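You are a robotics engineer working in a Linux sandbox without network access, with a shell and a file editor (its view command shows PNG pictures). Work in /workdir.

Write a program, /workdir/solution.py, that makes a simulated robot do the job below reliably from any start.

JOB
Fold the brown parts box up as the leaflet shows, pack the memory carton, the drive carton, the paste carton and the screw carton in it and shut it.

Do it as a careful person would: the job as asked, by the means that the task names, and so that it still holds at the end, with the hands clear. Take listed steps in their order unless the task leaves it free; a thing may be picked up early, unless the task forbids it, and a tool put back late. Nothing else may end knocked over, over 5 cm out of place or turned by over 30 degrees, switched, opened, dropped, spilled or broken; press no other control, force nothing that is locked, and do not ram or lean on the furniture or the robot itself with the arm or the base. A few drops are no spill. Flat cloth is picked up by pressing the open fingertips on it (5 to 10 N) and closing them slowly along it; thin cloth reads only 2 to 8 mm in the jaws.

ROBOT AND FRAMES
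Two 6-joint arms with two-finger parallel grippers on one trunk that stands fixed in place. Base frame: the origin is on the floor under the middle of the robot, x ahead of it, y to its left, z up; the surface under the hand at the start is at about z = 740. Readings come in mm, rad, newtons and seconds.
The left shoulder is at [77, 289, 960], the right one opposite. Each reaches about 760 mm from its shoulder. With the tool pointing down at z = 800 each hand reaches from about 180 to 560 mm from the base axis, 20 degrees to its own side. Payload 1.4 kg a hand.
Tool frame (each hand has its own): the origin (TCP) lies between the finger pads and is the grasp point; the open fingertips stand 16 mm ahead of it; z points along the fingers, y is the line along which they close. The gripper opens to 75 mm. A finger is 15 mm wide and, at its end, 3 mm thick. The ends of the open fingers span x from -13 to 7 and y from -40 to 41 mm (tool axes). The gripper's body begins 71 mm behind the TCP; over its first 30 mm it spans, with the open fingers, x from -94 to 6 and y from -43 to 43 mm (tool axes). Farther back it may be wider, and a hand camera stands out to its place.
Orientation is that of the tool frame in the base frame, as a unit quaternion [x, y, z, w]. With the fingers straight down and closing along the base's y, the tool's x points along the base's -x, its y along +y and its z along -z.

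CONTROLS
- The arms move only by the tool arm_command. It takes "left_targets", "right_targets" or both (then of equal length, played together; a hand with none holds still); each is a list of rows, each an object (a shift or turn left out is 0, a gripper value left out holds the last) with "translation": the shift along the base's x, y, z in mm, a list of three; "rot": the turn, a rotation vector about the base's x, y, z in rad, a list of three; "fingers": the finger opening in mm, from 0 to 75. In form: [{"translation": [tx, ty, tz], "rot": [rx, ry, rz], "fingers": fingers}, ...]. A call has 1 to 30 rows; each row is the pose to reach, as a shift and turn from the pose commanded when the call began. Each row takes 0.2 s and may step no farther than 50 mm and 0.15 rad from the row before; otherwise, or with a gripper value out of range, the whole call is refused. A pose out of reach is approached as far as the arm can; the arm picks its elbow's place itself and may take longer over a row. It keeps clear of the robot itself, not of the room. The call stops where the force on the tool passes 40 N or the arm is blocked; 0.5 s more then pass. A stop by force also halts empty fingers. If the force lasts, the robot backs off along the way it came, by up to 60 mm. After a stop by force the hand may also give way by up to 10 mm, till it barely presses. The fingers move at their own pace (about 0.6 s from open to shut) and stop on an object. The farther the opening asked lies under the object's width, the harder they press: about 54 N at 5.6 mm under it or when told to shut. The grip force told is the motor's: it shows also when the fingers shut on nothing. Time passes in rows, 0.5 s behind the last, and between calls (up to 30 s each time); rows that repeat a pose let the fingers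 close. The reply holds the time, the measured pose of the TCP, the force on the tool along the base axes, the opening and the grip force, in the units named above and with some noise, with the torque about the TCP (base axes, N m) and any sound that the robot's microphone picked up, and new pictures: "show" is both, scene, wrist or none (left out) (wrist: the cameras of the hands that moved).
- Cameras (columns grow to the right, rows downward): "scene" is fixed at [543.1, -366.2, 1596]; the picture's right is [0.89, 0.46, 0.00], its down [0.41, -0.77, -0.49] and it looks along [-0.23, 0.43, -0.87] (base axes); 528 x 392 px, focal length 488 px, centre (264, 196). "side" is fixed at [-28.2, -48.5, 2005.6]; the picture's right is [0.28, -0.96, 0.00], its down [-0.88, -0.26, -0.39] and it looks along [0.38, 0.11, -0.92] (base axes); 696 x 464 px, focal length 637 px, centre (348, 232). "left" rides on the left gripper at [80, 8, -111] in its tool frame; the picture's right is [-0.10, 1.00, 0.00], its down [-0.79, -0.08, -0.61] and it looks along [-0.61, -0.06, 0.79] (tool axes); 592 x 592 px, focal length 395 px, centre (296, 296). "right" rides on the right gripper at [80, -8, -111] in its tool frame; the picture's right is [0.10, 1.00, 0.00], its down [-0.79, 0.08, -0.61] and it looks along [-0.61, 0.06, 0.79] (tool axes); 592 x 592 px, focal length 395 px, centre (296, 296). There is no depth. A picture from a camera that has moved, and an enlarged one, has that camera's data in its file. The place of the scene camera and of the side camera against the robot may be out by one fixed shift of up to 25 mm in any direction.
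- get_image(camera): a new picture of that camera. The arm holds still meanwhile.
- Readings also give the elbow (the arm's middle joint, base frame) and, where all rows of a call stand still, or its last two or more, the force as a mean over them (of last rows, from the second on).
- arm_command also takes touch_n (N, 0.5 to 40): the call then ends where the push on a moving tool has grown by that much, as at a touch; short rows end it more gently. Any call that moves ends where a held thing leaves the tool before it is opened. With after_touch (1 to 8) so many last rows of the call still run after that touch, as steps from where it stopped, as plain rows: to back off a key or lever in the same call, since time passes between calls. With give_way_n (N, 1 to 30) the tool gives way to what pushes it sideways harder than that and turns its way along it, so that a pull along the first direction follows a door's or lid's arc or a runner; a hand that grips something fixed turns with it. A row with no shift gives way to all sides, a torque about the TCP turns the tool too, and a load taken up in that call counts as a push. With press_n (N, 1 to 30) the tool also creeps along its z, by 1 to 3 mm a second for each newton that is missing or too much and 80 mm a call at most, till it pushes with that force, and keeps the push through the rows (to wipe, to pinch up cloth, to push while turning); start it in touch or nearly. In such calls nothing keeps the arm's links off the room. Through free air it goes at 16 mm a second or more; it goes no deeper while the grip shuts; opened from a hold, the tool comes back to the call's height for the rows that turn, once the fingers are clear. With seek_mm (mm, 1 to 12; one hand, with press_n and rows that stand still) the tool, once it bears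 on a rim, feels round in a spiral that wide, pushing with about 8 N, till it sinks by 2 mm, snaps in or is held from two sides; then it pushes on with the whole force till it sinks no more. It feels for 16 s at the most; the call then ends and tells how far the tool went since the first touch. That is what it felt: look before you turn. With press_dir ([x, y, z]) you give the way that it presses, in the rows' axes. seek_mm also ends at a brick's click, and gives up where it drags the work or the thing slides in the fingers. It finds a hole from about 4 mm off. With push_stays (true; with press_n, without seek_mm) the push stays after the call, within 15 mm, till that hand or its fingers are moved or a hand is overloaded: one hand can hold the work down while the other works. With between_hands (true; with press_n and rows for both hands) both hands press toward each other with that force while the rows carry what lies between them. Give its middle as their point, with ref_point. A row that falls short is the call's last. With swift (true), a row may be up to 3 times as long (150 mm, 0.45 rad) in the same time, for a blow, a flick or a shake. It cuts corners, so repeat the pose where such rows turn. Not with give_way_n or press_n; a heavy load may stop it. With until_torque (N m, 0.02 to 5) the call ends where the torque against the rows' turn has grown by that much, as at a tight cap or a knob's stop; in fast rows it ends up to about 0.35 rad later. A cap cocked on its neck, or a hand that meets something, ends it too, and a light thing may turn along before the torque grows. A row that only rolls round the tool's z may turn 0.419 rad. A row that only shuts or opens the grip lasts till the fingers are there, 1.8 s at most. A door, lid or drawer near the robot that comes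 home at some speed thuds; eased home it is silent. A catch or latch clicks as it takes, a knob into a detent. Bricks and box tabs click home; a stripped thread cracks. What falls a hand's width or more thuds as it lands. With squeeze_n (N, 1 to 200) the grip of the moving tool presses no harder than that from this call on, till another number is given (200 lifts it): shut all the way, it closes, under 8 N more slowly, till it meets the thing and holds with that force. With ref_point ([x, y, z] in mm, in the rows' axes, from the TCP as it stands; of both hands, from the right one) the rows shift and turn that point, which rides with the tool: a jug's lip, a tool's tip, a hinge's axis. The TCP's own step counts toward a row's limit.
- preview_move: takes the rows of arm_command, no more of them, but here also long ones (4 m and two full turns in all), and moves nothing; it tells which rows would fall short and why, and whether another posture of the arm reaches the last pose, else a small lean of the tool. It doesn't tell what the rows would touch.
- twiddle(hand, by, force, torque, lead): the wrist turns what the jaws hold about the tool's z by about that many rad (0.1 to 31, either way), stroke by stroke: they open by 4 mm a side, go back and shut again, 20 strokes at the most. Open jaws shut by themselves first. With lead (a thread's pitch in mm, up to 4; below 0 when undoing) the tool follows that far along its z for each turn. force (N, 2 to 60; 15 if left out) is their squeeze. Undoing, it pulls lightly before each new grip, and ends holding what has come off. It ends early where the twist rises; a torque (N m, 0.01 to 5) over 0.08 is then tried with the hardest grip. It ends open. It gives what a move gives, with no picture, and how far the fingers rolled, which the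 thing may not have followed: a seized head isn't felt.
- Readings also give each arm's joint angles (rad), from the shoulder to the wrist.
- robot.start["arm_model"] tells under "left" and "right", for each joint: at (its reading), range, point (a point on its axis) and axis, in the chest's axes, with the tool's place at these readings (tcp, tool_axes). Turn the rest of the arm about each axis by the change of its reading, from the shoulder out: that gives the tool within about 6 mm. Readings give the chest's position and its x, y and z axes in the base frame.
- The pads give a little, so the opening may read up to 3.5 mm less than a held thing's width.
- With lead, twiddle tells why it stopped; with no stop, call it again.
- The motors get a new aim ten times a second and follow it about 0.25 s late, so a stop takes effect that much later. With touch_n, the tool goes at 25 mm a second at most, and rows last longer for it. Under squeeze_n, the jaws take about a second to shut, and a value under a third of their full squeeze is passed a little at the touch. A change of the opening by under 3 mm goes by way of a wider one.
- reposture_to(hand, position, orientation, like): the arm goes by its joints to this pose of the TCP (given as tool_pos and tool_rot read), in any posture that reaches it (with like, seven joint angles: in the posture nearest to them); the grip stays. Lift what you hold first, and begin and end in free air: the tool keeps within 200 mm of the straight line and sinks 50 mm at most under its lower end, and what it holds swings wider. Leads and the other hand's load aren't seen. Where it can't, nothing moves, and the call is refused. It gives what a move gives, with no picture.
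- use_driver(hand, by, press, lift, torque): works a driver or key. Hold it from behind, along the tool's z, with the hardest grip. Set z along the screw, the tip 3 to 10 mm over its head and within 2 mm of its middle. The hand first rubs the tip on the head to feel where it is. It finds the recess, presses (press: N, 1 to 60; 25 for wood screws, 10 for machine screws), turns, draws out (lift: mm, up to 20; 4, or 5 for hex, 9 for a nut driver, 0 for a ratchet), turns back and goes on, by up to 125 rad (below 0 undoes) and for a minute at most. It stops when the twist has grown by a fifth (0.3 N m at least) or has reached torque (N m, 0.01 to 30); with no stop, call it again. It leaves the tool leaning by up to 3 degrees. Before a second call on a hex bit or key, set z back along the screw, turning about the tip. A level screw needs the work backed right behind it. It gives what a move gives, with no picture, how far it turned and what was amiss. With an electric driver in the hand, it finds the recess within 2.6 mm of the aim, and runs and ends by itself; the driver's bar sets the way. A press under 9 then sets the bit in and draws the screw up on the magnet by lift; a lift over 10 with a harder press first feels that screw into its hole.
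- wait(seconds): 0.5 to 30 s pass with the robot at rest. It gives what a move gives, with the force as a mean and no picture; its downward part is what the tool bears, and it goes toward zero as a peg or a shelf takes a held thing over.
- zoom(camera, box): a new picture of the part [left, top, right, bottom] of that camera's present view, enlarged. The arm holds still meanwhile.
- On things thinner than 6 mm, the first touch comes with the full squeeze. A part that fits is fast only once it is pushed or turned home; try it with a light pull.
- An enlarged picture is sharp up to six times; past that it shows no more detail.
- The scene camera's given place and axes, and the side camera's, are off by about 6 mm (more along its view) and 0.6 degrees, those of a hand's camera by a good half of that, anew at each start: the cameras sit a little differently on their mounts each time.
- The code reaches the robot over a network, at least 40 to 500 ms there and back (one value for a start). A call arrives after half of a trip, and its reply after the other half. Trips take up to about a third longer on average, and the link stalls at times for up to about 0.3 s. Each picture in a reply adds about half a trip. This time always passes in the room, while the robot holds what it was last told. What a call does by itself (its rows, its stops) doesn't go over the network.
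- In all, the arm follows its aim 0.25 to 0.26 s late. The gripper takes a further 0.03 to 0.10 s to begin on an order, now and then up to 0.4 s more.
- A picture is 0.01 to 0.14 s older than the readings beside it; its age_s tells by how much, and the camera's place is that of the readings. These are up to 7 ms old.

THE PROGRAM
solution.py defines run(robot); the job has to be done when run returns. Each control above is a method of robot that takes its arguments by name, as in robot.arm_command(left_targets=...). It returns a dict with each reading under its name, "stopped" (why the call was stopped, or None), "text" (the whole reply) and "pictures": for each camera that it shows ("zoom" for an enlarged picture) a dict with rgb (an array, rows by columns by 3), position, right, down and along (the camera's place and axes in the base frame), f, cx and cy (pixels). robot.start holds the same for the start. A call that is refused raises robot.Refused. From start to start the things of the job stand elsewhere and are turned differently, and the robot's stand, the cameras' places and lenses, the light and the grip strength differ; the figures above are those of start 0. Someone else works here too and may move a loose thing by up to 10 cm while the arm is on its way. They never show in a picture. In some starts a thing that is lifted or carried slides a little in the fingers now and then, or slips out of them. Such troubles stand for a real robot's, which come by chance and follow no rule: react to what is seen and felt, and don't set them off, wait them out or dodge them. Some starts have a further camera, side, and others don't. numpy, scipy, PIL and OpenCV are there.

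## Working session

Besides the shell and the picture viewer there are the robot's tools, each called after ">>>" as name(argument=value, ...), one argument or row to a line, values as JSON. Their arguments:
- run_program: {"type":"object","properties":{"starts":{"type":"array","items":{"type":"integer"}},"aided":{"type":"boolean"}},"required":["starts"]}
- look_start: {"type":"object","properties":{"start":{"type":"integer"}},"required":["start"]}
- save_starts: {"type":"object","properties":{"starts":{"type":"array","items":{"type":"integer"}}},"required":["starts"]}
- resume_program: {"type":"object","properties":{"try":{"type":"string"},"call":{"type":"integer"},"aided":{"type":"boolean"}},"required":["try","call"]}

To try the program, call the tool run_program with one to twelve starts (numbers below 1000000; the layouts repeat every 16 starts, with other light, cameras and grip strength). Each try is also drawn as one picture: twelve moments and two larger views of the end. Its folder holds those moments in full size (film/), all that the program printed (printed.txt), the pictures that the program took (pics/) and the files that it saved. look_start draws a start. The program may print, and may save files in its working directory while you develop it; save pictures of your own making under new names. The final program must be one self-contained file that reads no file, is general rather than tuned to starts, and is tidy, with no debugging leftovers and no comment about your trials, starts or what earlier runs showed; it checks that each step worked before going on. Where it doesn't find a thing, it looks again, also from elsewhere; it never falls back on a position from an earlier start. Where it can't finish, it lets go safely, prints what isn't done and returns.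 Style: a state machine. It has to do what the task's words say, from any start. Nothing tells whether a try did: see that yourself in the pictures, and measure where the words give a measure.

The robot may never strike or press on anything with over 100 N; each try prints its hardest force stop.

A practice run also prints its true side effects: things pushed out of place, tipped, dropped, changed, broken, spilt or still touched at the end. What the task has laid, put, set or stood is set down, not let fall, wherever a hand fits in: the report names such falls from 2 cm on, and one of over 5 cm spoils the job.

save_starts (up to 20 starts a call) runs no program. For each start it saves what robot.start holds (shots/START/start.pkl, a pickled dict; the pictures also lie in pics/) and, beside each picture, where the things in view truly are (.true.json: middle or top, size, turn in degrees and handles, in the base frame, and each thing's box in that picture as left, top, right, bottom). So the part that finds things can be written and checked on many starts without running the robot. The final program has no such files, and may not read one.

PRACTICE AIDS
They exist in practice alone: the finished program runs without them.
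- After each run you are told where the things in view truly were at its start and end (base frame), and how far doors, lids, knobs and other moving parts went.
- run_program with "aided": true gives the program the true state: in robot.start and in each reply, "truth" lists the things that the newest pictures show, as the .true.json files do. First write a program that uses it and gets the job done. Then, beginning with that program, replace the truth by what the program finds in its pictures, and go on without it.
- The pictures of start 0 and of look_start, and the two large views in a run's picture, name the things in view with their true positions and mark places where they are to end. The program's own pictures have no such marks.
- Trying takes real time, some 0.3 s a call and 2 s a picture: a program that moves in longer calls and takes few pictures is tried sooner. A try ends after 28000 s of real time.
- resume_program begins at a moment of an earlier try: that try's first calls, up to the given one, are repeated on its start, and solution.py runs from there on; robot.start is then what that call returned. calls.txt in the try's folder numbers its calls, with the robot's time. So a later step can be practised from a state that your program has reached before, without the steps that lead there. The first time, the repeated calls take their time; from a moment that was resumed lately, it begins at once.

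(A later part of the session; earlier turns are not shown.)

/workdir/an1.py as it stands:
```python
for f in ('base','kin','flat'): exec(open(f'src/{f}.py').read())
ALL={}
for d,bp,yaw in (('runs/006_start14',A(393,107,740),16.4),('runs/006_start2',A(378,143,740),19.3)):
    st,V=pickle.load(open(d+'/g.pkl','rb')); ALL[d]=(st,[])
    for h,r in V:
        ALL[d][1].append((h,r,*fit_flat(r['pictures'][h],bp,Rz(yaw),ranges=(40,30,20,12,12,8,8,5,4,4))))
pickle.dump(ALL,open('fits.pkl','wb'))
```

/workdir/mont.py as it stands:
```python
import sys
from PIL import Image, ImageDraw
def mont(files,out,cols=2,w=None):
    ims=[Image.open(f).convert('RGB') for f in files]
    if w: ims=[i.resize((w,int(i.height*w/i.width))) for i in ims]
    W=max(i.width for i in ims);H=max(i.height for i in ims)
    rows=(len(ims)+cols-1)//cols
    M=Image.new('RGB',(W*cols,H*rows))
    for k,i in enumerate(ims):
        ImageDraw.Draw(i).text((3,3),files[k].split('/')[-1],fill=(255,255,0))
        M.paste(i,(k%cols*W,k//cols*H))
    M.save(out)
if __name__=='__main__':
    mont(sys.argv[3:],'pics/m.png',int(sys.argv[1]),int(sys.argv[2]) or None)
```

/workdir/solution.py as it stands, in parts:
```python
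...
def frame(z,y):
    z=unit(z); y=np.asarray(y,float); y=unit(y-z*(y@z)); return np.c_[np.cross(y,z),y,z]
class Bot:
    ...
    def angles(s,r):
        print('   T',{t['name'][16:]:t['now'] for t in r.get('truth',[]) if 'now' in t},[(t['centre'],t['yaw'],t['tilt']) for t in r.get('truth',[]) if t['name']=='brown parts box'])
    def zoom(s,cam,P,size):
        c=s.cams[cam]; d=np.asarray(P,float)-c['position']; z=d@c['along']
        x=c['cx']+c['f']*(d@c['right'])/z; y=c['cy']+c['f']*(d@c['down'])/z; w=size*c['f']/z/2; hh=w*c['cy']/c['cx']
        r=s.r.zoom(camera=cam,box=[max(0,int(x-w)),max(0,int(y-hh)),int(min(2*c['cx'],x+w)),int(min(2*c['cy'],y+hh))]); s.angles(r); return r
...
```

```bash
cd /workdir
mkdir -p old; mv src/* an1.py an2.py old/
cat > src/a_geometry.py <<'EOF'
"""Fold the brown parts box, pack the four cartons in it and shut it.

Lengths are in mm and angles in degrees, except joint angles and rotation vectors (rad).
A pose is a 4 x 4 matrix. "World" is the base frame with the table top at z = TABLE_Z.
"""
import cv2
import numpy as np
from scipy.spatial.transform import Rotation

TABLE_Z = 740.0
TIP = 16.0  # the fingertips stand this far ahead of the TCP
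HANDS = ("left", "right")
X, Y, Z = np.eye(3)
DOWN = np.diag([-1.0, 1.0, -1.0])


class Trouble(Exception):
    """A step could not be done or did not have its effect."""


# ---------------------------------------------------------------- geometry

def vec(*values):
    return np.array(values, float)


def unit(v):
    v = np.asarray(v, float)
    return v / (np.linalg.norm(v, axis=-1, keepdims=True) + 1e-12)


def sind(angle):
    return np.sin(np.radians(angle))


def cosd(angle):
    return np.cos(np.radians(angle))


def wrap(angle, period=360.0):
    return (angle + period / 2) % period - period / 2


def from_rotvec(v):
    return cv2.Rodrigues(np.array(v, float))[0]


def to_rotvec(rot):
    return Rotation.from_matrix(rot).as_rotvec()


def turn(axis, angle):
    return from_rotvec(unit(axis) * np.radians(angle))


def pose(position=(0, 0, 0), rot=np.eye(3)):
    m = np.eye(4)
    m[:3, :3] = rot
    m[:3, 3] = position
    return m


def inverse(m):
    return pose(-m[:3, :3].T @ m[:3, 3], m[:3, :3].T)


def apply(m, points):
    return np.asarray(points, float) @ m[:3, :3].T + m[:3, 3]


def about(point, rot):
    """The pose that turns space by rot about a point."""
    point = np.asarray(point, float)
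    return pose(point - rot @ point, rot)


def nudge(six):
    """A pose from a shift and a rotation vector in degrees."""
    return pose(six[:3], from_rotvec(np.radians(six[3:6])))


def on_table(x, y, yaw):
    return pose((x, y, TABLE_Z), turn(Z, yaw))


def heading(v):
    return float(np.degrees(np.arctan2(v[1], v[0])))


def blend(a, b, share):
    rot = from_rotvec(share * to_rotvec(b[:3, :3] @ a[:3, :3].T)) @ a[:3, :3]
    return pose(a[:3, 3] + share * (b[:3, 3] - a[:3, 3]), rot)


def attitude(yaw, lean=0.0, toward=0.0):
    """Fingers down, turned by yaw, then leant so that they point toward a heading."""
    return turn(vec(sind(toward), -cosd(toward), 0), lean) @ turn(Z, yaw) @ DOWN


def tip_at(point, rot, spot=(0, 0, TIP)):
    """The tool pose that puts a spot of the tool (by default the fingertips) on a point."""
    return pose(np.asarray(point, float) - rot @ np.asarray(spot, float), rot)


def jacobian(function, x, step=0.01):
    value = function(x)
    return value, np.array([(function(x + step * e) - value) / step for e in np.eye(len(x))]).T


EOF
cat > src/b_arm.py <<'EOF'
# ---------------------------------------------------------------- arms

class Arm:
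    """Kinematics of one arm, and how its true pose differs from the one that it reads."""

    JOINTS = [0, 1, 3, 4, 5, 6]
    # Spread of the errors: joint offsets, base shift, camera mount, sag under the arm's weight.
    SPREAD = vec(0.7, 0.7, 0.7, 3, 3, 3, 20, 20, 12, 2, 2, 2.5, 0.4, 0.4, 0.4, 0.5, 0.5, 0.5)

    def __init__(self, side, start):
        model = start["arm_model"][side]
        chest = np.round(np.array(start["chest position"]))
        self.side = side
        self.home = np.array(model["at"])[self.JOINTS]
        self.limits = np.array(model["range"])[self.JOINTS]
        self.points = np.array(model["point"])[self.JOINTS] + chest
        self.axes = unit(np.array(model["axis"])[self.JOINTS])
        self.tool = pose(model["tcp"] + chest,
                         Rotation.from_matrix(np.array(model["tool_axes"]).T).as_matrix())
        self.errors = np.zeros(len(self.SPREAD))
        self.note(start)
        self.commanded = self.reading
        self.opening = self.width
        self.mount = inverse(self.reading) @ camera_pose(start["pictures"][side])

    def note(self, reply):
        side = self.side
        self.reading = pose(reply[side + "_tool_pos"],
                            Rotation.from_quat(reply[side + "_tool_rot"]).as_matrix())
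        self.q = np.array(reply[side + "_joint angles"])[self.JOINTS]
        self.force = np.array(reply[side + "_force"])
        self.width = reply[side + "_grip_width"]

    def forward(self, q):
        """The tool pose, and a point on each joint's axis with that axis."""
        rot, shift, points, axes = np.eye(3), np.zeros(3), [], []
        for point, axis, angle in zip(self.points, self.axes, q - self.home):
            points.append(rot @ point + shift)
            axes.append(rot @ axis)
            rot = rot @ from_rotvec(axis * angle)
            shift = points[-1] - rot @ point
        return pose(shift, rot) @ self.tool, np.array(points), np.array(axes)

    def solve(self, target, q):
        """Joint angles near q for a tool pose, and by how much they miss it."""
        for _ in range(30):
            tool, points, axes = self.forward(q)
            miss = np.r_[target[:3, 3] - tool[:3, 3],
                         200 * cv2.Rodrigues(target[:3, :3] @ tool[:3, :3].T)[0].ravel()]
            if np.abs(miss).max() < 0.05:
                break
            slope = np.r_[np.cross(axes, tool[:3, 3] - points).T, 200 * axes.T]
            step = np.linalg.solve(slope.T @ slope + 30 * np.eye(6), slope.T @ miss)
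            q = q + step * min(1.0, 0.4 / np.abs(step).max())
            q = np.clip(q, self.limits[:, 0] - 0.15, self.limits[:, 1] + 0.15)
        return q, float(np.linalg.norm(miss))

    def offsets(self, q, errors):
        tool, points, axes = self.forward(q)
        lever = np.cross(apply(tool, (-44, 0, -130)) - points[1:4], -Z) @ axes[1]
        sag = errors[15:18] * lever / vec(400, 300, 150)
        return np.radians(errors[:6] + np.r_[0, sag, 0, 0])

    def corrected(self, reading, q, errors):
        """The true tool pose that goes with a pose as read."""
        q = self.solve(reading, q)[0]
        return pose(errors[6:9]) @ self.forward(q + self.offsets(q, errors))[0]

    def joints_for(self, target, q):
        """Joint readings that put the tool at a true pose, and their room to the joints' ends."""
        true_q, miss = self.solve(pose(-self.errors[6:9]) @ target, q + np.radians(self.errors[:6]))
        q = true_q - self.offsets(true_q, self.errors)
        room = min(np.minimum(a - self.limits[:, 0], self.limits[:, 1] - a).min() for a in (q, true_q))
        return q, min(room, q[2] - 0.4) if miss < 1 else -1.0

    @property
    def actual(self):
        return self.corrected(self.reading, self.q, self.errors)

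    @property
    def aim(self):
        return self.corrected(self.commanded, self.q, self.errors)


class Rig:
    """Moves the hands through true poses and takes the pictures."""

    def __init__(self, robot):
        self.robot = robot
        self.arms = {side: Arm(side, robot.start) for side in HANDS}
        self.scene = robot.start["pictures"]["scene"]
        self.scene_fix = np.eye(4)
        self.heard = ""

    def rows(self, ways, step, swing):
        """Cut ways into rows of (pose as read, opening). A waypoint is a pose, an opening or both."""
        arms = self.arms
        now = {side: (arms[side].aim, arms[side].opening, arms[side].q) for side in ways}
        rows = {side: [] for side in ways}
        for index in range(max(map(len, ways.values()))):
            goals, count = {}, 1
            for side, way in ways.items():
                target, opening, _ = now[side]
                point = way[index] if index < len(way) else ()
                for item in point if isinstance(point, tuple) else (point,):
                    if np.ndim(item):
                        target = item
                    else:
                        opening = float(item)
                goals[side] = target, opening
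                change = inverse(now[side][0]) @ target
                count = max(count, np.linalg.norm(change[:3, 3]) / step,
                            np.degrees(np.linalg.norm(to_rotvec(change[:3, :3]))) / swing)
            count = int(np.ceil(count - 1e-6))
            for side, (target, opening) in goals.items():
                begin, _, q = now[side]
                for k in range(1, count + 1):
                    q, room = arms[side].joints_for(blend(begin, target, k / count), q)
                    if room < 0:
                        raise Trouble(f"the {side} hand can't reach {np.round(target[:3, 3])}")
                    rows[side].append((arms[side].forward(q)[0], opening))
                now[side] = target, opening, q
        return rows

    def move(self, ways, step=35.0, swing=7.5, rest=0, **options):
        """Play the hands' ways together. Returns whether they ran to their ends."""
        rows = self.rows(ways, step, swing)
        rows = {side: way + way[-1:] * rest for side, way in rows.items()}
        for first in range(0, len(next(iter(rows.values()))), 30):
            if not self.send({side: way[first:first + 30] for side, way in rows.items()}, options):
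                return False
        return True

    def send(self, rows, options):
        call = dict(options)
        for side, way in rows.items():
            origin = self.arms[side].commanded
            call[side + "_targets"] = [
                {"translation": (target[:3, 3] - origin[:3, 3]).tolist(),
                 "rot": to_rotvec(target[:3, :3] @ origin[:3, :3].T).tolist(),
                 "fingers": float(np.clip(opening, 0, 75))} for target, opening in way]
        reply = self.robot.arm_command(**call)
        self.heard += reply["text"]
        whole = not reply["stopped"] and "out of reach" not in reply["text"]
        for side, arm in self.arms.items():
            arm.note(reply)
            if side in rows:
                arm.commanded = rows[side][-1][0] if whole else arm.reading
                arm.opening = rows[side][-1][1]
        return whole

    def hand_view(self, side):
        arm = self.arms[side]
        picture = self.robot.get_image(camera=side)["pictures"][side]
        arm.reading = camera_pose(picture) @ inverse(arm.mount)
        view = View(picture, arm.actual @ arm.mount @ nudge(arm.errors[9:15]), side)
        view.hide_robot(self.arms)
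        return view

    def scene_view(self, centre=None, size=None):
        """The scene camera's picture, or an enlarged part of it, size wide around a point."""
        where = camera_pose(self.scene) @ self.scene_fix
        if centre is None:
            picture = self.robot.get_image(camera="scene")["pictures"]["scene"]
        else:
            whole = vec(*self.scene["rgb"].shape[1::-1])
            pixel, depth = View(self.scene, where).project(centre)
            half = whole / 2 * min(1.0, size * self.scene["f"] / depth / whole[1])
            pixel = np.clip(pixel, half, whole - half)
            box = [int(round(v)) for v in (*(pixel - half), *(pixel + half))]
            picture = self.robot.zoom(camera="scene", box=box)["pictures"]["zoom"]
        view = View(picture, where)
        view.hide_robot(self.arms)
        return view


EOF
cat > src/c_view.py <<'EOF'
# ---------------------------------------------------------------- pictures

def camera_pose(picture):
    axes = np.c_[picture["right"], picture["down"], picture["along"]]
    return pose(picture["position"], Rotation.from_matrix(axes).as_matrix())


def block(xs, ys, zs):
    return np.array([(x, y, z) for x in xs for y in ys for z in zs], float)


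def gripper_solids(width):
    """Convex pieces of a gripper in its tool frame; the last two are its motor and its camera."""
    sections = ((16, -5, 3), (-8, -28, 7), (-36, -56, 18), (-48, -94, 23), (-62, -94, 23))
    solids = []
    for sign in (-1, 1):
        rings = [block((back, 6.5), (sign * width / 2, sign * (width / 2 + thick)), (z,))
                 for z, back, thick in sections]
        solids += [np.r_[a, b] for a, b in zip(rings, rings[1:])]
    reach = max(43, width / 2 + 23)
    return solids + [block((-94, 6), (-reach, reach), (-66, -57)), block((-94, 6), (-43, 43), (-82, -62)),
                     block((-74, -15), (-29, 29), (-185, -82)), block((-15, 100), (-20, 20), (-130, -100))]


class View:
    """A picture with the true pose of its camera."""

    def __init__(self, picture, where, side=None):
        self.rgb = picture["rgb"]
        self.pose = where
        self.side = side
        self.f = picture["f"]
        self.centre = vec(picture["cx"], picture["cy"]) - 0.5
        self.smooth = cv2.GaussianBlur(self.rgb.astype(np.float32), (0, 0), 0.7)
        red, _, blue = cv2.split(self.smooth)
        self.brown = (red - blue) / (red + blue + 20)
        self.clear = np.ones(self.rgb.shape[:2], np.uint8)

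    def project(self, points):
        """Pixels and depths of world points."""
        return self.project_local(apply(inverse(self.pose), points))

    def project_local(self, points):
        depth = points[..., 2]
        return self.centre + self.f * points[..., :2] / np.maximum(depth, 5.0)[..., None], depth

    def on_level(self, pixels, z):
        """The world points at height z that these pixels show."""
        pixels = (np.asarray(pixels, float) - self.centre) / self.f
        rays = np.concatenate([pixels, np.ones_like(pixels[..., :1])], -1) @ self.pose[:3, :3].T
        return self.pose[:3, 3] + rays * ((z - self.pose[2, 3]) / np.minimum(rays[..., 2:], -1e-3))

    def hide_robot(self, arms):
        """Mark the pixels that the arms cover."""
        for side, arm in arms.items():
            own, tool = side == self.side, arm.actual
            solids = [apply(tool, solid) for solid in gripper_solids(arm.width)]
            if own:
                solids = solids[:-2]
            else:
                joints = arm.forward(arm.q)[1] + arm.errors[6:9]
                ball = block((-32, 32), (-32, 32), (-32, 32))
                solids += [np.r_[a + ball, b + ball] for a, b in zip(joints, joints[1:])]
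            for solid in solids:
                pixels, depth = self.project(solid)
                if (depth > 15).sum() > 2:
                    hull = cv2.convexHull(np.clip(pixels[depth > 15], -9000, 9000).astype(np.int32))
                    cv2.fillConvexPoly(self.clear, hull, 0)
                    rim = (4 if own else 8) * self.f / max(depth.mean(), 100)
                    cv2.polylines(self.clear, [hull], True, 0, int(rim) + 1)

    @staticmethod
    def sample(image, pixels, border=cv2.BORDER_REPLICATE):
        grid = np.asarray(pixels, np.float32)
        flat = grid.reshape(len(grid), -1, 2)
        values = cv2.remap(image, flat[..., 0], flat[..., 1], cv2.INTER_LINEAR, borderMode=border)
        return values.reshape(grid.shape[:-1] + image.shape[2:])

    def shows(self, points):
        pixels, depth = self.project(points)
        return (depth > 25) & (self.sample(self.clear, pixels, cv2.BORDER_CONSTANT) > 0)

    def from_above(self, image, xs, ys, z):
        """An image laid out on a level grid (rows along y), and where the grid is in view."""
        grid = np.stack([*np.meshgrid(xs, ys), np.full((len(ys), len(xs)), z)], -1)
        return self.sample(image, self.project(grid)[0]), self.shows(grid)


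EOF
cat > src/d_box.py <<'EOF'
# ---------------------------------------------------------------- the box

CARD = 3.0  # thickness of the board


def mirrored(half):
    return half + [(-u, v) for u, v in reversed(half)]


def die_cut():
    """The panels as name: (parent, point on the crease, axis that folds it up, outline).

    The box frame has its origin under the middle of the floor, x toward the right side and
    y toward the lid.
    """
    panels = {
        "floor": (None, None, None, mirrored([(86.7, -71.5), (86.7, 71.5)])),
        "front wall": ("floor", (0, -71.5), -X, mirrored([(86.2, -120.5), (86.2, -71.5)])),
        "wall top": ("front wall", (0, -120.5), -X, mirrored([(82.5, -127.5), (82.5, -120.5)])),
        "inner wall": ("wall top", (0, -127.5), -X, mirrored(
            [(29, -172.7), (31, -175.8), (63, -175.8), (65, -172.7), (80.5, -172.7), (82.5, -127.5)])),
        "back wall": ("floor", (0, 71.5), X, mirrored([(86.4, 71.5), (86.4, 121)])),
        "lid": ("back wall", (0, 121), X, mirrored([(81.5, 121), (81.5, 253)])),
        "lid flap": ("lid", (0, 253), X, mirrored([(76.5, 253), (65.5, 294)])),
    }
    for side, s in (("left", -1), ("right", 1)):
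        ear = [(89.5, 68), (134, 68), (134, 104.5), (123.5, 125), (89.5, 125)]
        wing = [(81.5, 128), (92, 131), (101, 138.5), (113, 153), (122.5, 173), (122.5, 231), (81.5, 246)]
        for name, parent, crease, axis, outline in (
                ("side", "floor", (86.7, 0), -s * Y, [(86.7, -68), (135.5, -68), (135.5, 68), (86.7, 68)]),
                ("front ear", side + " side", (0, -68), -X, [(u, -v) for u, v in reversed(ear)]),
                ("back ear", side + " side", (0, 68), X, ear),
                ("lid wing", "lid", (81.5, 0), -s * Y, wing)):
            panels[f"{side} {name}"] = (parent, (s * crease[0], crease[1]), axis,
                                        [(s * u, v) for u, v in outline[::s]])
    return panels


PANELS = die_cut()
SLOTS = [[(a, -62), (b, -62), (b, -66.5), (a, -66.5)] for a, b in ((29, 65.5), (-65.5, -29))]


def cut_edges(spacing=4.0):
    """Points along the blank's cut edges: place, outward normal and panel of each."""
    points, normals, owners = [], [], []
    for name, (_, _, _, outline) in PANELS.items():
        creases = [(vec(*at), axis[:2]) for other, (parent, at, axis, _) in PANELS.items()
                   if parent and name in (other, parent)]
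        for ring in [outline] + (SLOTS if name == "floor" else []):
            for a, b in zip(np.array(ring, float), np.roll(np.array(ring, float), -1, 0)):
                length, along = np.linalg.norm(b - a), unit(b - a)
                out = vec(along[1], -along[0])
                if length < 8 or any(abs(out @ axis) + abs((a - at) @ out) < 0.01 for at, axis in creases):
                    continue
                for distance in np.linspace(3, length - 3, max(2, int(length / spacing))):
                    points.append((*(a + distance * along), 0))
                    normals.append((*out, 0))
                    owners.append(name)
    return np.array(points), np.array(normals), np.array(owners)


EDGE_POINTS, EDGE_NORMALS, EDGE_OWNERS = cut_edges()


def panel_poses(angles):
    """For each panel, the pose that takes its points on the flat blank into the box frame."""
    poses = {"floor": np.eye(4)}
    for name, (parent, crease, axis, _) in PANELS.items():
        if parent:
            fold = from_rotvec(axis * np.radians(angles.get(name, 0.0)))
            poses[name] = poses[parent] @ about((*crease, CARD / 2), fold)
    return poses


def match_blank(view, centre, reach, yaws, cell=4.0):
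    """Where the flat blank's outline fits a picture best: (score, x, y, yaw)."""
    half = int(330 / cell)
    span = np.arange(-half - int(reach / cell), half + int(reach / cell) + 1) * cell
    brown, seen = view.from_above(view.brown, centre[0] + span, centre[1] + span, TABLE_Z + CARD)
    brown = cv2.GaussianBlur(np.clip(brown, -0.1, 0.3), (0, 0), 1.5)
    seen = cv2.erode(seen.astype(np.uint8), np.ones((5, 5), np.uint8))
    slope = np.dstack([cv2.Sobel(brown, cv2.CV_32F, 1, 0), cv2.Sobel(brown, cv2.CV_32F, 0, 1)])
    slope *= seen[..., None]
    best = (-np.inf,)
    for yaw in yaws:
        shape = np.zeros((2 * half + 1,) * 2, np.float32)
        for _, _, _, outline in PANELS.values():
            corners = np.array(outline) @ turn(Z, yaw)[:2, :2].T / cell + half
            cv2.fillPoly(shape, [np.round(corners).astype(np.int32)], 1.0)
        pattern = np.dstack([cv2.Sobel(shape, cv2.CV_32F, 1, 0), cv2.Sobel(shape, cv2.CV_32F, 0, 1)])
        _, score, _, (column, row) = cv2.minMaxLoc(cv2.matchTemplate(slope, pattern, cv2.TM_CCORR))
        best = max(best, (score, centre[0] + span[column + half], centre[1] + span[row + half], yaw))
    return best


def sight_blank(view, guess, searches=(24, 16, 12, 8, 6, 4, 4)):
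    """Fit the flat blank's edges. Returns its pose in the camera's frame, the weight matrix of
    that pose (for a nudge of the camera) and how many edge points agree with it."""
    seen = inverse(view.pose) @ guess
    for search in searches:
        points = EDGE_POINTS.copy()
        points[((inverse(seen)[:3, 3] - points) * EDGE_NORMALS).sum(1) < 0, 2] = CARD
        local = apply(seen, points)
        pixels, depth = view.project_local(local)
        along = view.project_local(apply(seen, points + np.cross(EDGE_NORMALS, Z)))[0] - pixels
        across = unit(np.c_[along[:, 1], -along[:, 0]])
        steps = np.arange(-search - 1, search + 1.1, 0.5)
        profile = view.sample(view.brown, pixels[:, None] + steps[:, None] * across[:, None])
        drop, steps = profile[:, :-4] - profile[:, 4:], steps[2:-2]
        pick = (drop * (1 - 0.4 * np.abs(steps) / search)).argmax(1)
        found = pixels + across * steps[pick, None]
        use = ((depth > 30) & (drop[np.arange(len(pick)), pick] > 0.06)
               & (view.sample(view.clear, found, cv2.BORDER_CONSTANT) > 0))
        if use.sum() < 20:
            return seen, np.zeros((6, 6)), 0

        def misses(six):
            moved = view.project_local(apply(nudge(six), local[use]))[0]
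            return ((moved - found[use]) * across[use]).sum(1)

        six = np.zeros(6)
        for _ in range(5):
            miss, slope = jacobian(misses, six)
            weighted = slope.T / (1 + (6 * miss / search) ** 2)
            six -= np.linalg.solve(weighted @ slope + 0.02 * np.eye(6), weighted @ miss)
        seen = nudge(six) @ seen
    good = np.abs(miss) < 1.2
    spread = 4 * np.linalg.inv(slope[good].T @ slope[good] + 1e-4 * np.eye(6))
    spread += np.diag(vec(0.8, 0.8, 0.8, 0.2, 0.2, 0.2) ** 2)
    return seen, np.linalg.cholesky(np.linalg.inv(spread)).T, int(good.sum())


def calibrate(arms, sightings, place):
    """Find both arms' errors and the blank's place from sightings of the flat blank."""
    count = len(Arm.SPREAD)

    def split(x):
        return {side: x[3 + i * count:3 + (i + 1) * count] * Arm.SPREAD for i, side in enumerate(HANDS)}

    def misses(x):
        errors, blank, out = split(x), on_table(*x[:3]), [x[3:], (x[:3] - place) / 100]
        for side, arm in arms.items():
            out.append((arm.corrected(arm.tool, arm.home, errors[side]) - arm.tool)[:3, 3] / 5)
        for side, q, seen, weight in sightings:
            arm, error = arms[side], errors[side]
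            tool = pose(error[6:9]) @ arm.forward(q + arm.offsets(q, error))[0]
            gap = inverse(tool @ arm.mount @ nudge(error[9:15])) @ blank @ inverse(seen)
            out.append(weight @ np.r_[gap[:3, 3], np.degrees(to_rotvec(gap[:3, :3]))])
        return np.concatenate(out)

    x = np.concatenate([place] + [arms[side].errors / Arm.SPREAD for side in HANDS])
    first = len(x) + 6
    for tolerance in (100, 10, 4, 4):
        miss, slope = jacobian(misses, x)
        size = np.linalg.norm(miss[first:].reshape(-1, 6), axis=1)
        weighted = slope.T * np.r_[np.ones(first), np.repeat(1 / (1 + (size / tolerance) ** 2), 6)]
        x = x - np.linalg.solve(weighted @ slope, weighted @ miss)
    for side, errors in split(x).items():
        arms[side].errors = errors
    return x[:3], size


EOF
cat > src/dev.py <<'EOF'
# ---- development helpers
import pickle, base64, traceback, time
np.set_printoptions(precision=1, suppress=True, linewidth=200)
LOG=open('log.txt','w')
def log(*a): print(*a,file=LOG,flush=True)
SHORT={'left side':'LS','right side':'RS','left front ear':'LF','right front ear':'RF','left back ear':'LB','right back ear':'RB','front wall':'FW','wall top':'WT','inner wall':'IW','back wall':'BW','lid':'LID','lid flap':'FL','left lid wing':'LW','right lid wing':'RW'}
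class Spy:
    def __init__(s,robot): s.r=robot; s.start=robot.start; s.Refused=robot.Refused; s.n=0; s.truth={}; s.rig=None; s.box=None
    def __getattr__(s,name):
        def call(**kw):
            r=getattr(s.r,name)(**kw); s.n+=1; s.last=r
            if name=='arm_command':
                for h in HANDS:
                    if h+'_targets' in kw and s.rig:
                        a=s.rig.arms[h]; w=kw[h+'_targets'][-1]; c=a.commanded[:3,3]+w['translation']
                        rd=pose(r[h+'_tool_pos'],Rotation.from_quat(r[h+'_tool_rot']).as_matrix())
                        t=apply(a.corrected(rd,np.array(r[h+'_joint angles'])[a.JOINTS],a.errors),(0,0,TIP))
                        if s.box: t=apply(inverse(s.box()),t)
                        log(f"  #{s.n} {r['clock']:.0f}s {h[0]} tip{t} lag{rd[:3,3]-c} F{np.round(r[h+'_force']).astype(int)} g{r[h+'_grip_width']}")
                for l in r['text'].split('\n'):
                    if not l.startswith(('clock','left_','right_','chest','left joints','right joints','hardest','stops so')): log('   !',l)
            if r.get('pictures') and r.get('truth'):
                for t in r['truth']: s.truth[t['name'].replace('brown parts box ','')]=t
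                log(f'  #{s.n} T',*[f"{SHORT[t['name'][16:]]}={t['now']:.0f}" for t in r['truth'] if 'now' in t and t['name'][16:] in SHORT],*[(t['centre'],t['yaw'],t['tilt']) for t in r['truth'] if t['name']=='brown parts box'])
            return r
        return call
    def peek(s,cam,c,P,size):
        d=np.asarray(P,float)-c['position']; z=d@c['along']
        x=c['cx']+c['f']*(d@c['right'])/z; y=c['cy']+c['f']*(d@c['down'])/z; w=size*c['f']/z/2; hh=w*c['cy']/c['cx']
        return s.zoom(camera=cam,box=[max(0,int(x-w)),max(0,int(y-hh)),int(min(2*c['cx'],x+w)),int(min(2*c['cy'],y+hh))])
def save_state(job,spy):
    r=job.rig.robot; job.rig.robot=None
    pickle.dump((job.__dict__,spy.n),open(f'state_{spy.n}.pkl','wb')) if 0 else None
    d={k:v for k,v in job.__dict__.items() if k!='rig'}
    def plain(o): return ('obj',type(o).__name__,{k:plain(v) for k,v in o.__dict__.items()}) if type(o).__name__ in globals() and hasattr(o,'__dict__') else {k:plain(v) for k,v in o.items()} if isinstance(o,dict) else o
    open(f'state_{spy.n}.pkl','wb').write(pickle.dumps((plain(job),spy.n))); job.rig.robot=r
    log('STATE',spy.n)
def load_state(spy):
    def build(o):
        if isinstance(o,tuple) and len(o)==3 and isinstance(o[0],str) and o[0]=='obj':
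            x=object.__new__(globals()[o[1]]); x.__dict__.update({k:build(v) for k,v in o[2].items()}); return x
        return {k:build(v) for k,v in o.items()} if isinstance(o,dict) else o
    d,spy.n=pickle.loads(base64.b64decode(STATE)); job=build(d); job.rig.robot=spy; spy.rig=job.rig
    return job
EOF
cat > build.sh <<'EOF'
#!/bin/bash
# build.sh experiment.py [state.pkl]
cd /workdir
cat src/[a-z]_*.py src/dev.py > solution.py
if [ -n "$2" ]; then echo "STATE='$(base64 -w0 $2)'" >> solution.py; else echo "STATE=None" >> solution.py; fi
cat $1 >> solution.py
python3 -m py_compile solution.py
EOF
chmod +x build.sh; mkdir -p exp; cat > exp/e1.py <<'EOF'
class Job:
    pass
def setup(robot):
    spy=Spy(robot)
    if STATE: j=load_state(spy); spy.box=lambda:on_table(*j.place); return j,spy
    j=Job(); j.rig=rig=Rig(spy); spy.rig=rig; j.side={k:v for k,v in robot.start['pictures']['side'].items() if k!='rgb'}
    rig.move({'left':[pose((330,200,960),DOWN)],'right':[pose((300,-300,950),DOWN)]})
    v=rig.hand_view('left'); t=time.time(); m=match_blank(v,(430,200),180,range(-36,37,3)); log(m,time.time()-t)
    place=np.array(m[1:]); S=[]
    views={'left':[((-90,20,200),0,0,0),((-20,30,150),-70,0,0),((-40,60,150),50,0,0),((0,-50,110),-20,25,-60),((30,-60,110),-60,20,180),((10,90,110),10,25,20),((-70,-40,70),-80,15,-90)],
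           'right':[((-70,-100,190),30,10,60),((0,-130,130),90,10,90),((-30,-60,110),0,30,70),((20,-60,120),60,35,50),((-70,-100,80),70,15,0),((30,-110,100),140,20,90)]}
    for h in HANDS:
        a=rig.arms[h]
        for k,(p,yaw,lean,to) in enumerate(views[h]):
            try: rig.move({h:[on_table(*place)@tip_at(p,attitude(yaw,lean,to))]},rest=1)
            except Trouble as e: log(e); continue
            v=rig.hand_view(h); g=place
            if k<2: g=match_blank(v,place,70,place[2]+np.arange(-10,11,2))[1:]
            seen,W,n=sight_blank(v,on_table(*g))
            if n>80: S.append((h,a.solve(a.reading,a.q)[0],seen,W))
            t=time.time(); place,size=calibrate(rig.arms,S,place); log(h,n,place,a.errors,size,time.time()-t)
            im=v.rgb.copy(); im[v.clear==0,2]=160
            for q in v.project(apply(on_table(*place),EDGE_POINTS+[0,0,3]))[0]: cv2.circle(im,(int(q[0]),int(q[1])),1,(255,0,0))
            for q in v.project_local(apply(seen,EDGE_POINTS+[0,0,3]))[0]: cv2.circle(im,(int(q[0]),int(q[1])),1,(0,255,0))
            cv2.imwrite(f'cal_{spy.n:03d}.png',im[...,::-1])
        rig.move({h:[pose((280,300 if h=='left' else -150,900),DOWN)]})
    j.place=place; save_state(j,spy); spy.box=lambda:on_table(*j.place)
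    return j,spy
EOF
cat > exp/e2.py <<'EOF'
def run(robot):
    j,spy=setup(robot)
EOF
cat exp/e1.py exp/e2.py > exp/x.py; ./build.sh exp/x.py
```

```text
(no output)
```

>>> run_program(
  starts=[4],
  aided=true,
)

```text
start 4: the program ran to its end; ended at 45 s after 24 calls; force stops 0; side effects: none; picture: runs/007_start4/film.png
truly, at the start (base frame, mm): brown parts box middle [432.0, 163.0, 741.0], turned 3.0 degrees; memory carton middle [314.0, -54.0, 749.0], turned 180.0 degrees; brown parts box inside top [432.0, 165.0, 743.0], turned 3.0 degrees; drive carton middle [576.0, -72.0, 749.0], turned 109.0 degrees; paste carton middle [497.0, -112.0, 750.0], turned -138.0 degrees; screw carton middle [299.0, -158.0, 750.0], turned -164.0 degrees; yellow tray middle [355.0, -280.0, 752.0], turned -90.0 degrees; brown parts box left front ear middle [326.0, 60.0, 741.0], turned to -0.0 degrees (shut 90.0, open 0.0); brown parts box left side middle [321.0, 158.0, 741.0], turned to 0.0 degrees (shut 90.0, open 0.0); brown parts box inner wall middle [439.0, 12.0, 741.0], turned to -0.0 degrees (shut 90.0, open 0.0); cracked fan middle [465.0, -285.0, 747.0], turned -82.0 degrees; brown parts box wall top middle [438.0, 39.0, 741.0], turned to -0.0 degrees (shut 90.0, open 0.0); thumb screw middle [333.0, -390.0, 789.0], turned -90.0 degrees; brown parts box left back ear middle [317.0, 253.0, 741.0], turned to 0.0 degrees (shut 90.0, open 0.0); brown parts box front wall middle [437.0, 67.0, 741.0], turned to -0.0 degrees (shut 90.0, open 0.0); thumb screw middle [417.0, -390.0, 789.0], turned -90.0 degrees
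truly, at the end (base frame, mm): brown parts box middle [432.0, 163.0, 741.0], turned 3.0 degrees; memory carton middle [314.0, -54.0, 749.0], turned 180.0 degrees; brown parts box inside top [432.0, 165.0, 743.0], turned 3.0 degrees; drive carton middle [576.0, -72.0, 749.0], turned 109.0 degrees; paste carton middle [497.0, -112.0, 750.0], turned -138.0 degrees; screw carton middle [299.0, -158.0, 750.0], turned -164.0 degrees; brown parts box left back ear middle [317.0, 253.0, 741.0], turned to 0.0 degrees (shut 90.0, open 0.0); brown parts box left lid wing middle [323.0, 348.0, 741.0], turned to 0.0 degrees (shut 90.0, open 0.0); yellow tray middle [355.0, -280.0, 752.0], turned -90.0 degrees; brown parts box left side middle [321.0, 158.0, 741.0], turned to 0.0 degrees (shut 90.0, open 0.0); brown parts box back wall middle [428.0, 259.0, 741.0], turned to -0.0 degrees (shut 90.0, open 0.0); brown parts box lid middle [423.0, 350.0, 741.0], turned to -0.0 degrees (shut 90.0, open 0.0); thumb screw middle [333.0, -390.0, 789.0], turned -90.0 degrees; brown parts box lid flap middle [419.0, 436.0, 741.0], turned to 0.0 degrees (shut 90.0, open 0.0); cracked fan middle [465.0, -285.0, 747.0], turned -82.0 degrees; brown parts box left front ear middle [326.0, 60.0, 741.0], turned to -0.0 degrees (shut 90.0, open 0.0)
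truly, parts that move: brown parts box left front ear turns from 90 (shut) to 0 (open) degrees: -0 at the start, -0 to -0 on the way, -0 at the end; brown parts box left side turns from 90 (shut) to 0 (open) degrees: 0 at the start, 0 to 0 on the way, 0 at the end; brown parts box inner wall turns from 90 (shut) to 0 (open) degrees: -0 at the start, -0 to -0 on the way, -0 at the end; brown parts box wall top turns from 90 (shut) to 0 (open) degrees: -0 at the start, -0 to -0 on the way, -0 at the end; brown parts box left back ear turns from 90 (shut) to 0 (open) degrees: 0 at the start, 0 to 0 on the way, 0 at the end; brown parts box front wall turns from 90 (shut) to 0 (open) degrees: -0 at the start, -0 to -0 on the way, -0 at the end; brown parts box back wall turns from 90 (shut) to 0 (open) degrees: -0 at the start, -0 to -0 on the way, -0 at the end; brown parts box right side turns from 90 (shut) to 0 (open) degrees: 0 at the start, 0 to 0 on the way, 0 at the end
```

```bash
cd /workdir; R=$(ls -d runs/* | tail -1); grep -v '  #' $R/log.txt; python3 mont.py 5 380 $R/cal_*.png
```

```text
(339.83905029296875, np.float64(414.0), np.float64(172.0), 6) 0.08526253700256348
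left 262 [432.5 181.4   7.3] [  0.   -0.2  -0.2  -4.5   1.7  -0.1 -16.9   8.3  -5.6  -0.   -0.8   1.3  -0.    0.    0.   -0.1  -0.1   0. ] [0.4] 0.11446738243103027
left 202 [432.4 187.   10.3] [  0.   -0.5  -0.1  -3.9   2.2   2.6 -15.8   7.5  -6.8   0.5  -0.4   1.6   0.   -0.1  -0.2  -0.3  -0.   -0. ] [1.1 0.7] 0.15346360206604004
left 196 [437.7 177.9   4.5] [  0.   -0.4  -0.   -4.6   1.7  -3.3 -16.7   6.1  -3.8   2.    3.5   5.9   0.5  -0.1  -0.2  -0.2  -0.   -0.1] [2.4 1.8 2.8] 0.1941976547241211
left 125 [436.6 174.8   2.9] [  0.1  -0.5  -0.2  -4.3   1.7  -4.7 -16.1   4.5  -5.4   1.6   4.1   5.5   0.4  -0.1  -0.1  -0.2  -0.    0.1] [2.4 2.5 3.  3. ] 0.2422008514404297
the left hand can't reach [475. 117. 865.]
left 126 [436.5 175.5   3.1] [  0.1  -0.5  -0.1  -4.4   1.7  -4.5 -16.    4.6  -6.    1.7   4.5   4.6   0.5  -0.1  -0.1  -0.2  -0.    0.1] [2.4 2.3 3.1 3.2 1.7] 0.2789430618286133
left 122 [435.2 175.4   3.2] [  0.1  -0.5   0.3  -4.9   1.7  -4.2 -16.5   5.   -3.5   1.1   4.3   4.    0.5  -0.1  -0.1  -0.2   0.1  -0. ] [2.6 3.  3.5 3.1 1.5 2.2] 0.2993507385253906
the right hand can't reach [370.  69. 946.]
the right hand can't reach [443.  43. 886.]
right 174 [433.3 170.6   2.7] [ 0.2  0.2  0.1  3.3  1.3 -3.1 12.7 14.7 -0.8  0.3  0.1  0.8  0.1  0.  -0.1  0.1  0.  -0. ] [2.6 3.1 3.5 2.9 1.6 2.2 0.2] 0.35943078994750977
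right 206 [433.6 170.8   2.7] [ 0.2  0.2  0.1  3.1  1.5 -2.9 11.  14.3 -0.5  0.3  0.9  1.5  0.3 -0.  -0.1  0.1  0.   0. ] [2.6 3.1 3.5 2.9 1.6 2.2 1.  0.9] 0.3924117088317871
right 140 [433.6 170.4   2.7] [ 0.2  0.2  0.   2.7  1.5 -2.9  9.8 13.4 -1.3  0.3  2.1  1.3  0.4 -0.1 -0.2  0.1  0.1  0.3] [2.6 3.1 3.5 2.9 1.6 2.2 1.  1.4 2.3] 0.3992164134979248
right 290 [433.3 170.    2.5] [ 0.3  0.3  0.   2.7  1.8 -2.7  9.7 13.6 -0.9 -0.2  2.1  0.6  0.4  0.  -0.   0.2  0.1  0.2] [2.6 3.1 3.5 2.9 1.6 2.2 1.5 1.1 2.6 0.8] 0.43849945068359375
STATE 24
```

View /workdir/pics/m.png

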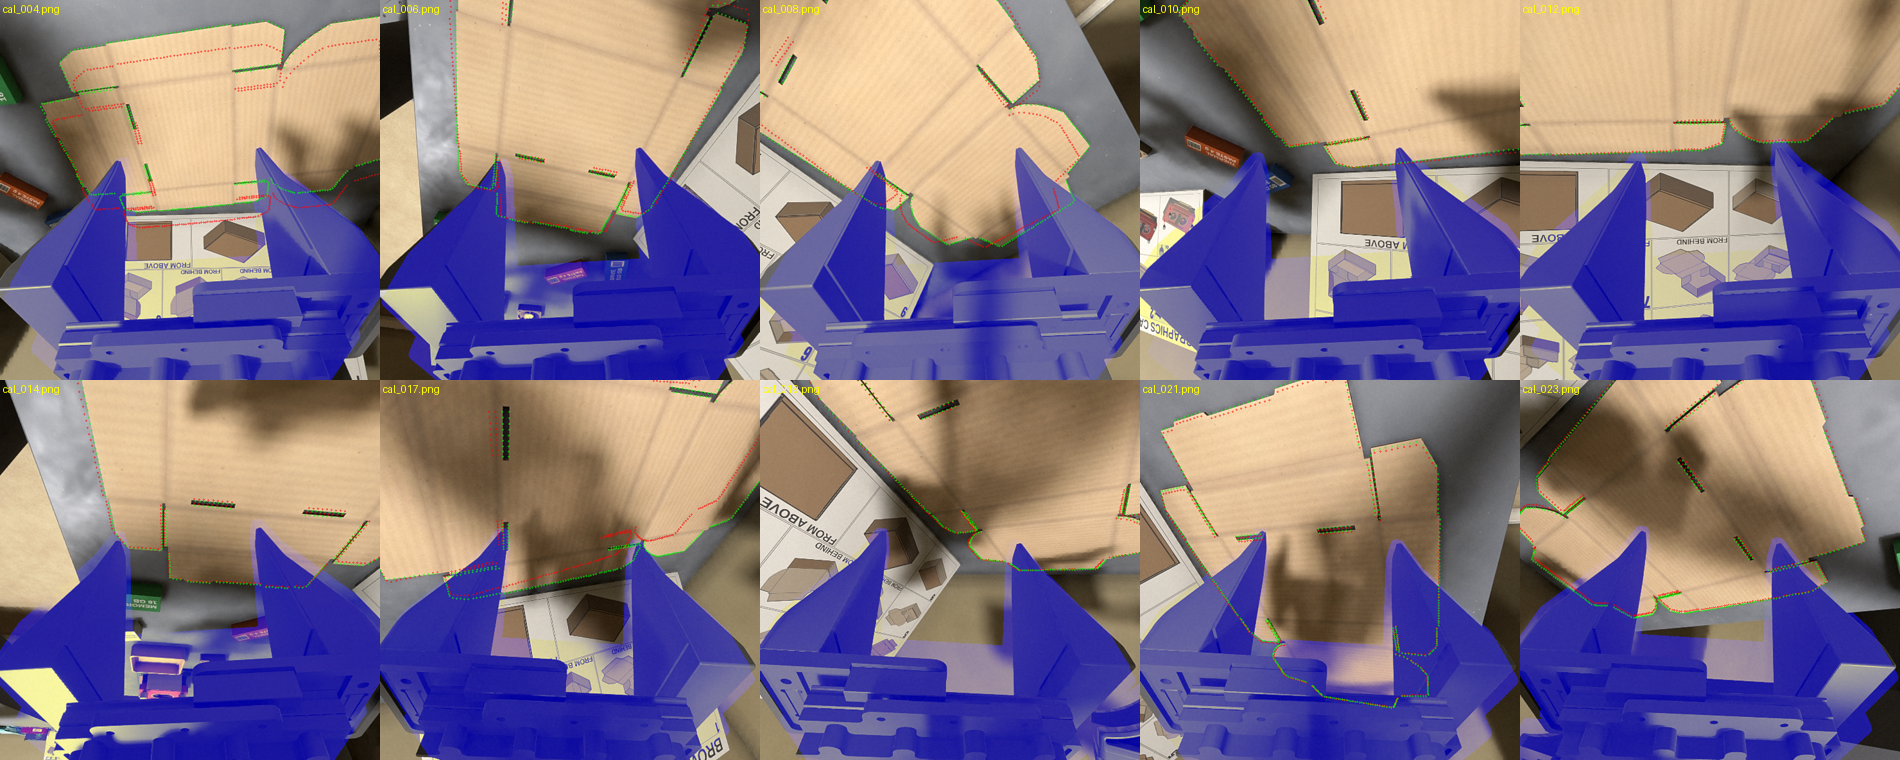

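```bash
cd /workdir; cat > exp/e2.py <<'EOF'
def run(robot):
    j,spy=setup(robot); rig=j.rig; B=on_table(*j.place)
    T=lambda p,R,spot=(0,0,TIP):B@tip_at(p,R,spot)
    def peek(p=(0,0,20),s=420): spy.peek('scene',rig.scene,apply(B,p),s); 
    def side(p=(0,0,20),s=350): spy.peek('side',j.side,apply(B,p),s)
    RR=attitude(50,35,60)
    rig.move({'right':[(T((0,-30,60),RR),0),T((0,-30,-5),RR)]})
    RL=attitude(-90,10,0)
    rig.move({'left':[(T((-150,20,50),RL),0),T((-150,20,-1),RL)]})
    rig.move({'left':[T((-135,20,-1),RL)]},step=5)
    side((-100,0,10),200)
    arc=lambda r,a:(-86.7-r*cosd(a),20,r*sind(a))
    rig.move({'left':[T(arc(48,a),RL) for a in(10,20,30)]},step=4)
    side((-100,0,10),200)
    for top in(45,90,115):
        rig.move({'left':[T(arc(42,a),RL) for a in range(40,top+1,5)]},step=6)
        side((-100,0,10),200)
        rig.move({'left':[T(arc(42,a),RL) for a in range(top,4,-10)]+[T(arc(60,5),RL)]},step=10)
        side((-100,0,10),200)
        rig.move({'left':[T(arc(42,5),RL)]},step=10)
    spy.wait(seconds=20); peek()
EOF
cat exp/e1.py exp/e2.py > exp/x.py; ./build.sh exp/x.py runs/007_start4/state_24.pkl
```

```text
(no output)
```

>>> resume_program(
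  try="007_start4",
  call=24,
  aided=true,
)

```text
start 4: the program ran to its end; ended at 87 s after 23 calls; force stops 0; side effects: parcel is still touched; picture: runs/008_start4/film.png
truly, at the start (base frame, mm): brown parts box middle [432.0, 163.0, 741.0], turned 3.0 degrees; memory carton middle [314.0, -54.0, 749.0], turned 180.0 degrees; brown parts box inside top [432.0, 165.0, 743.0], turned 3.0 degrees; drive carton middle [576.0, -72.0, 749.0], turned 109.0 degrees; paste carton middle [497.0, -112.0, 750.0], turned -138.0 degrees; screw carton middle [299.0, -158.0, 750.0], turned -164.0 degrees; yellow tray middle [355.0, -280.0, 752.0], turned -90.0 degrees; brown parts box left front ear middle [326.0, 60.0, 741.0], turned to -0.0 degrees (shut 90.0, open 0.0); brown parts box left side middle [321.0, 158.0, 741.0], turned to 0.0 degrees (shut 90.0, open 0.0); brown parts box inner wall middle [439.0, 12.0, 741.0], turned to -0.0 degrees (shut 90.0, open 0.0); cracked fan middle [465.0, -285.0, 747.0], turned -82.0 degrees; brown parts box wall top middle [438.0, 39.0, 741.0], turned to -0.0 degrees (shut 90.0, open 0.0); thumb screw middle [333.0, -390.0, 789.0], turned -90.0 degrees; brown parts box left back ear middle [317.0, 253.0, 741.0], turned to 0.0 degrees (shut 90.0, open 0.0); brown parts box front wall middle [437.0, 67.0, 741.0], turned to -0.0 degrees (shut 90.0, open 0.0); thumb screw middle [417.0, -390.0, 789.0], turned -90.0 degrees
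truly, at the end (base frame, mm): brown parts box middle [434.0, 166.0, 741.0], turned 3.0 degrees; memory carton middle [314.0, -54.0, 749.0], turned 180.0 degrees; brown parts box inside top [434.0, 168.0, 743.0], turned 3.0 degrees; drive carton middle [576.0, -72.0, 749.0], turned 109.0 degrees; paste carton middle [497.0, -112.0, 750.0], turned -138.0 degrees; screw carton middle [299.0, -158.0, 750.0], turned -164.0 degrees; brown parts box left side middle [323.0, 160.0, 741.0], turned to 0.0 degrees (shut 90.0, open 0.0); brown parts box front wall middle [439.0, 70.0, 742.0], turned to 0.0 degrees (shut 90.0, open 0.0); brown parts box wall top middle [440.0, 42.0, 742.0], turned to -0.0 degrees (shut 90.0, open 0.0); brown parts box left back ear middle [319.0, 256.0, 742.0], turned to 0.0 degrees (shut 90.0, open 0.0); brown parts box inner wall middle [442.0, 14.0, 742.0], turned to -0.0 degrees (shut 90.0, open 0.0); brown parts box left front ear middle [328.0, 63.0, 742.0], turned to 0.0 degrees (shut 90.0, open 0.0); brown parts box right side middle [545.0, 171.0, 742.0], turned to 0.0 degrees (shut 90.0, open 0.0); brown parts box right front ear middle [550.0, 74.0, 742.0], turned to 0.0 degrees (shut 90.0, open 0.0); brown parts box back wall middle [429.0, 262.0, 741.0], turned to 0.0 degrees (shut 90.0, open 0.0); brown parts box right back ear middle [540.0, 267.0, 742.0], turned to 0.0 degrees (shut 90.0, open 0.0)
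truly, parts that move: brown parts box left front ear turns from 90 (shut) to 0 (open) degrees: -0 at the start, -0 to -0 on the way, 0 at the end; brown parts box left side turns from 90 (shut) to 0 (open) degrees: 0 at the start, 0 to 0 on the way, 0 at the end; brown parts box inner wall turns from 90 (shut) to 0 (open) degrees: -0 at the start, -0 to -0 on the way, -0 at the end; brown parts box wall top turns from 90 (shut) to 0 (open) degrees: -0 at the start, -0 to -0 on the way, -0 at the end; brown parts box left back ear turns from 90 (shut) to 0 (open) degrees: 0 at the start, 0 to 0 on the way, 0 at the end; brown parts box front wall turns from 90 (shut) to 0 (open) degrees: -0 at the start, -0 to -0 on the way, 0 at the end; brown parts box back wall turns from 90 (shut) to 0 (open) degrees: -0 at the start, -0 to -0 on the way, 0 at the end; brown parts box right side turns from 90 (shut) to 0 (open) degrees: 0 at the start, 0 to 0 on the way, 0 at the end
```

```bash
cd /workdir; R=$(ls -d runs/* | tail -1); cat $R/log.txt; python3 mont.py 3 520 $R/pics/*zoom.png
```

```text
  #25 48s r tip[  4.5 -29.3   2.5] lag[4.4 0.7 7.6] F[-4 -4  7] g0.0
  #26 51s l tip[-149.8   19.6   -0.3] lag[ 0.1 -0.4  0.7] F[0 0 2] g0.0
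  #27 53s l tip[-135.    20.    -2.1] lag[-0.1 -0.  -1.2] F[-3  0  1] g0.0
  #28 T LS=0 FW=0 WT=-0 LB=0 IW=-0 LF=0 RS=0 RF=0 BW=0 RB=0 ([434.0, 165.0, 741.0], 3.0, 0)
  #29 55s l tip[-132.7   19.1   13. ] lag[ -4.4  -0.8 -11.1] F[-1 -2 -3] g0.0
   ! left hand out of reach, approached as far as the arm can: row 7 (row 7: the arm would meet the other arm; short by 5.0 mm and 0.0 rad)
  #30 T LS=0 FW=0 WT=-0 LB=0 IW=-0 LF=0 RS=0 RF=0 BW=0 RB=0 ([434.0, 165.0, 741.0], 3.0, 0)
  #31 56s l tip[-132.6   19.1   13. ] lag[-16.   -1.  -16.6] F[ 0 -1 -3] g0.0
   ! left hand out of reach, approached as far as the arm can: row 1 (row 1: the arm would meet the other arm; short by 5.0 mm and 0.0 rad)
  #32 T LS=0 FW=0 WT=-0 LB=0 IW=-0 LF=0 RS=0 RF=0 BW=0 RB=0 ([434.0, 165.0, 741.0], 3.0, 0)
  #33 58s l tip[-132.6   19.1   13.1] lag[13.6 -0.7  7.6] F[ 0 -1 -2] g0.0
   ! left hand out of reach, approached as far as the arm can: row 1 (row 1: the arm would meet the other arm; short by 8.0 mm and 0.0 rad)
  #34 T LS=0 FW=0 WT=-0 LB=0 IW=-0 LF=0 RS=0 RF=0 BW=0 RB=0 ([434.0, 165.0, 741.0], 3.0, 0)
  #35 59s l tip[-132.5   19.    13.1] lag[-3.8 -1.   9.5] F[-1 -1 -1] g0.0
   ! left hand out of reach, approached as far as the arm can: row 1 (row 1: the arm would meet the other arm; short by 6.0 mm and 0.0 rad)
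  #36 60s l tip[-132.4   19.    13.2] lag[-45.2  -1.6 -28.2] F[ 1 -1 -2] g0.0
   ! left hand out of reach, approached as far as the arm can: row 1 (row 1: the arm would meet the other arm; short by 5.0 mm and 0.0 rad)
  #37 T LS=0 FW=0 WT=-0 LB=0 IW=-0 LF=0 RS=0 RF=0 BW=0 RB=0 ([434.0, 166.0, 741.0], 3.0, 0)
  #38 61s l tip[-132.4   19.    13.3] lag[13.8 -0.8  7.7] F[ 0  0 -3] g0.0
   ! left hand out of reach, approached as far as the arm can: row 1 (row 1: the arm would meet the other arm; short by 9.0 mm and 0.0 rad)
  #39 T LS=0 FW=0 WT=-0 LB=0 IW=-0 LF=0 RS=0 RF=0 BW=0 RB=0 ([434.0, 166.0, 741.0], 3.0, 0)
  #40 62s l tip[-132.3   19.    13.3] lag[-3.6 -1.   9.6] F[ 0 -1 -2] g0.0
   ! left hand out of reach, approached as far as the arm can: row 1 (row 1: the arm would meet the other arm; short by 5.0 mm and 0.0 rad)
  #41 63s l tip[-132.3   19.    13.4] lag[-62.6  -2.  -23.8] F[ 0 -1 -2] g0.0
   ! left hand out of reach, approached as far as the arm can: row 1 (row 1: the arm would meet the other arm; short by 6.0 mm and 0.0 rad)
  #42 T LS=0 FW=0 WT=-0 LB=0 IW=-0 LF=0 RS=0 RF=0 BW=0 RB=0 ([434.0, 166.0, 741.0], 3.0, 0)
  #43 65s l tip[-132.3   19.    13.4] lag[13.9 -0.8  7.8] F[ 0  0 -2] g0.0
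   ! left hand out of reach, approached as far as the arm can: row 1 (row 1: the arm would meet the other arm; short by 10.0 mm and 0.0 rad)
  #44 T LS=0 FW=0 WT=-0 LB=0 IW=-0 LF=0 RS=0 RF=0 BW=0 RB=0 ([434.0, 166.0, 741.0], 3.0, 0)
  #45 66s l tip[-132.2   18.9   13.4] lag[-3.5 -1.1  9.7] F[0 0 0] g0.0
   ! left hand out of reach, approached as far as the arm can: row 1 (row 1: the arm would meet the other arm; short by 6.0 mm and 0.0 rad)
  #47 T LS=0 FW=0 WT=-0 LB=0 IW=-0 LF=0 RS=0 RF=0 BW=0 RB=0 ([434.0, 166.0, 741.0], 3.0, 0)
```

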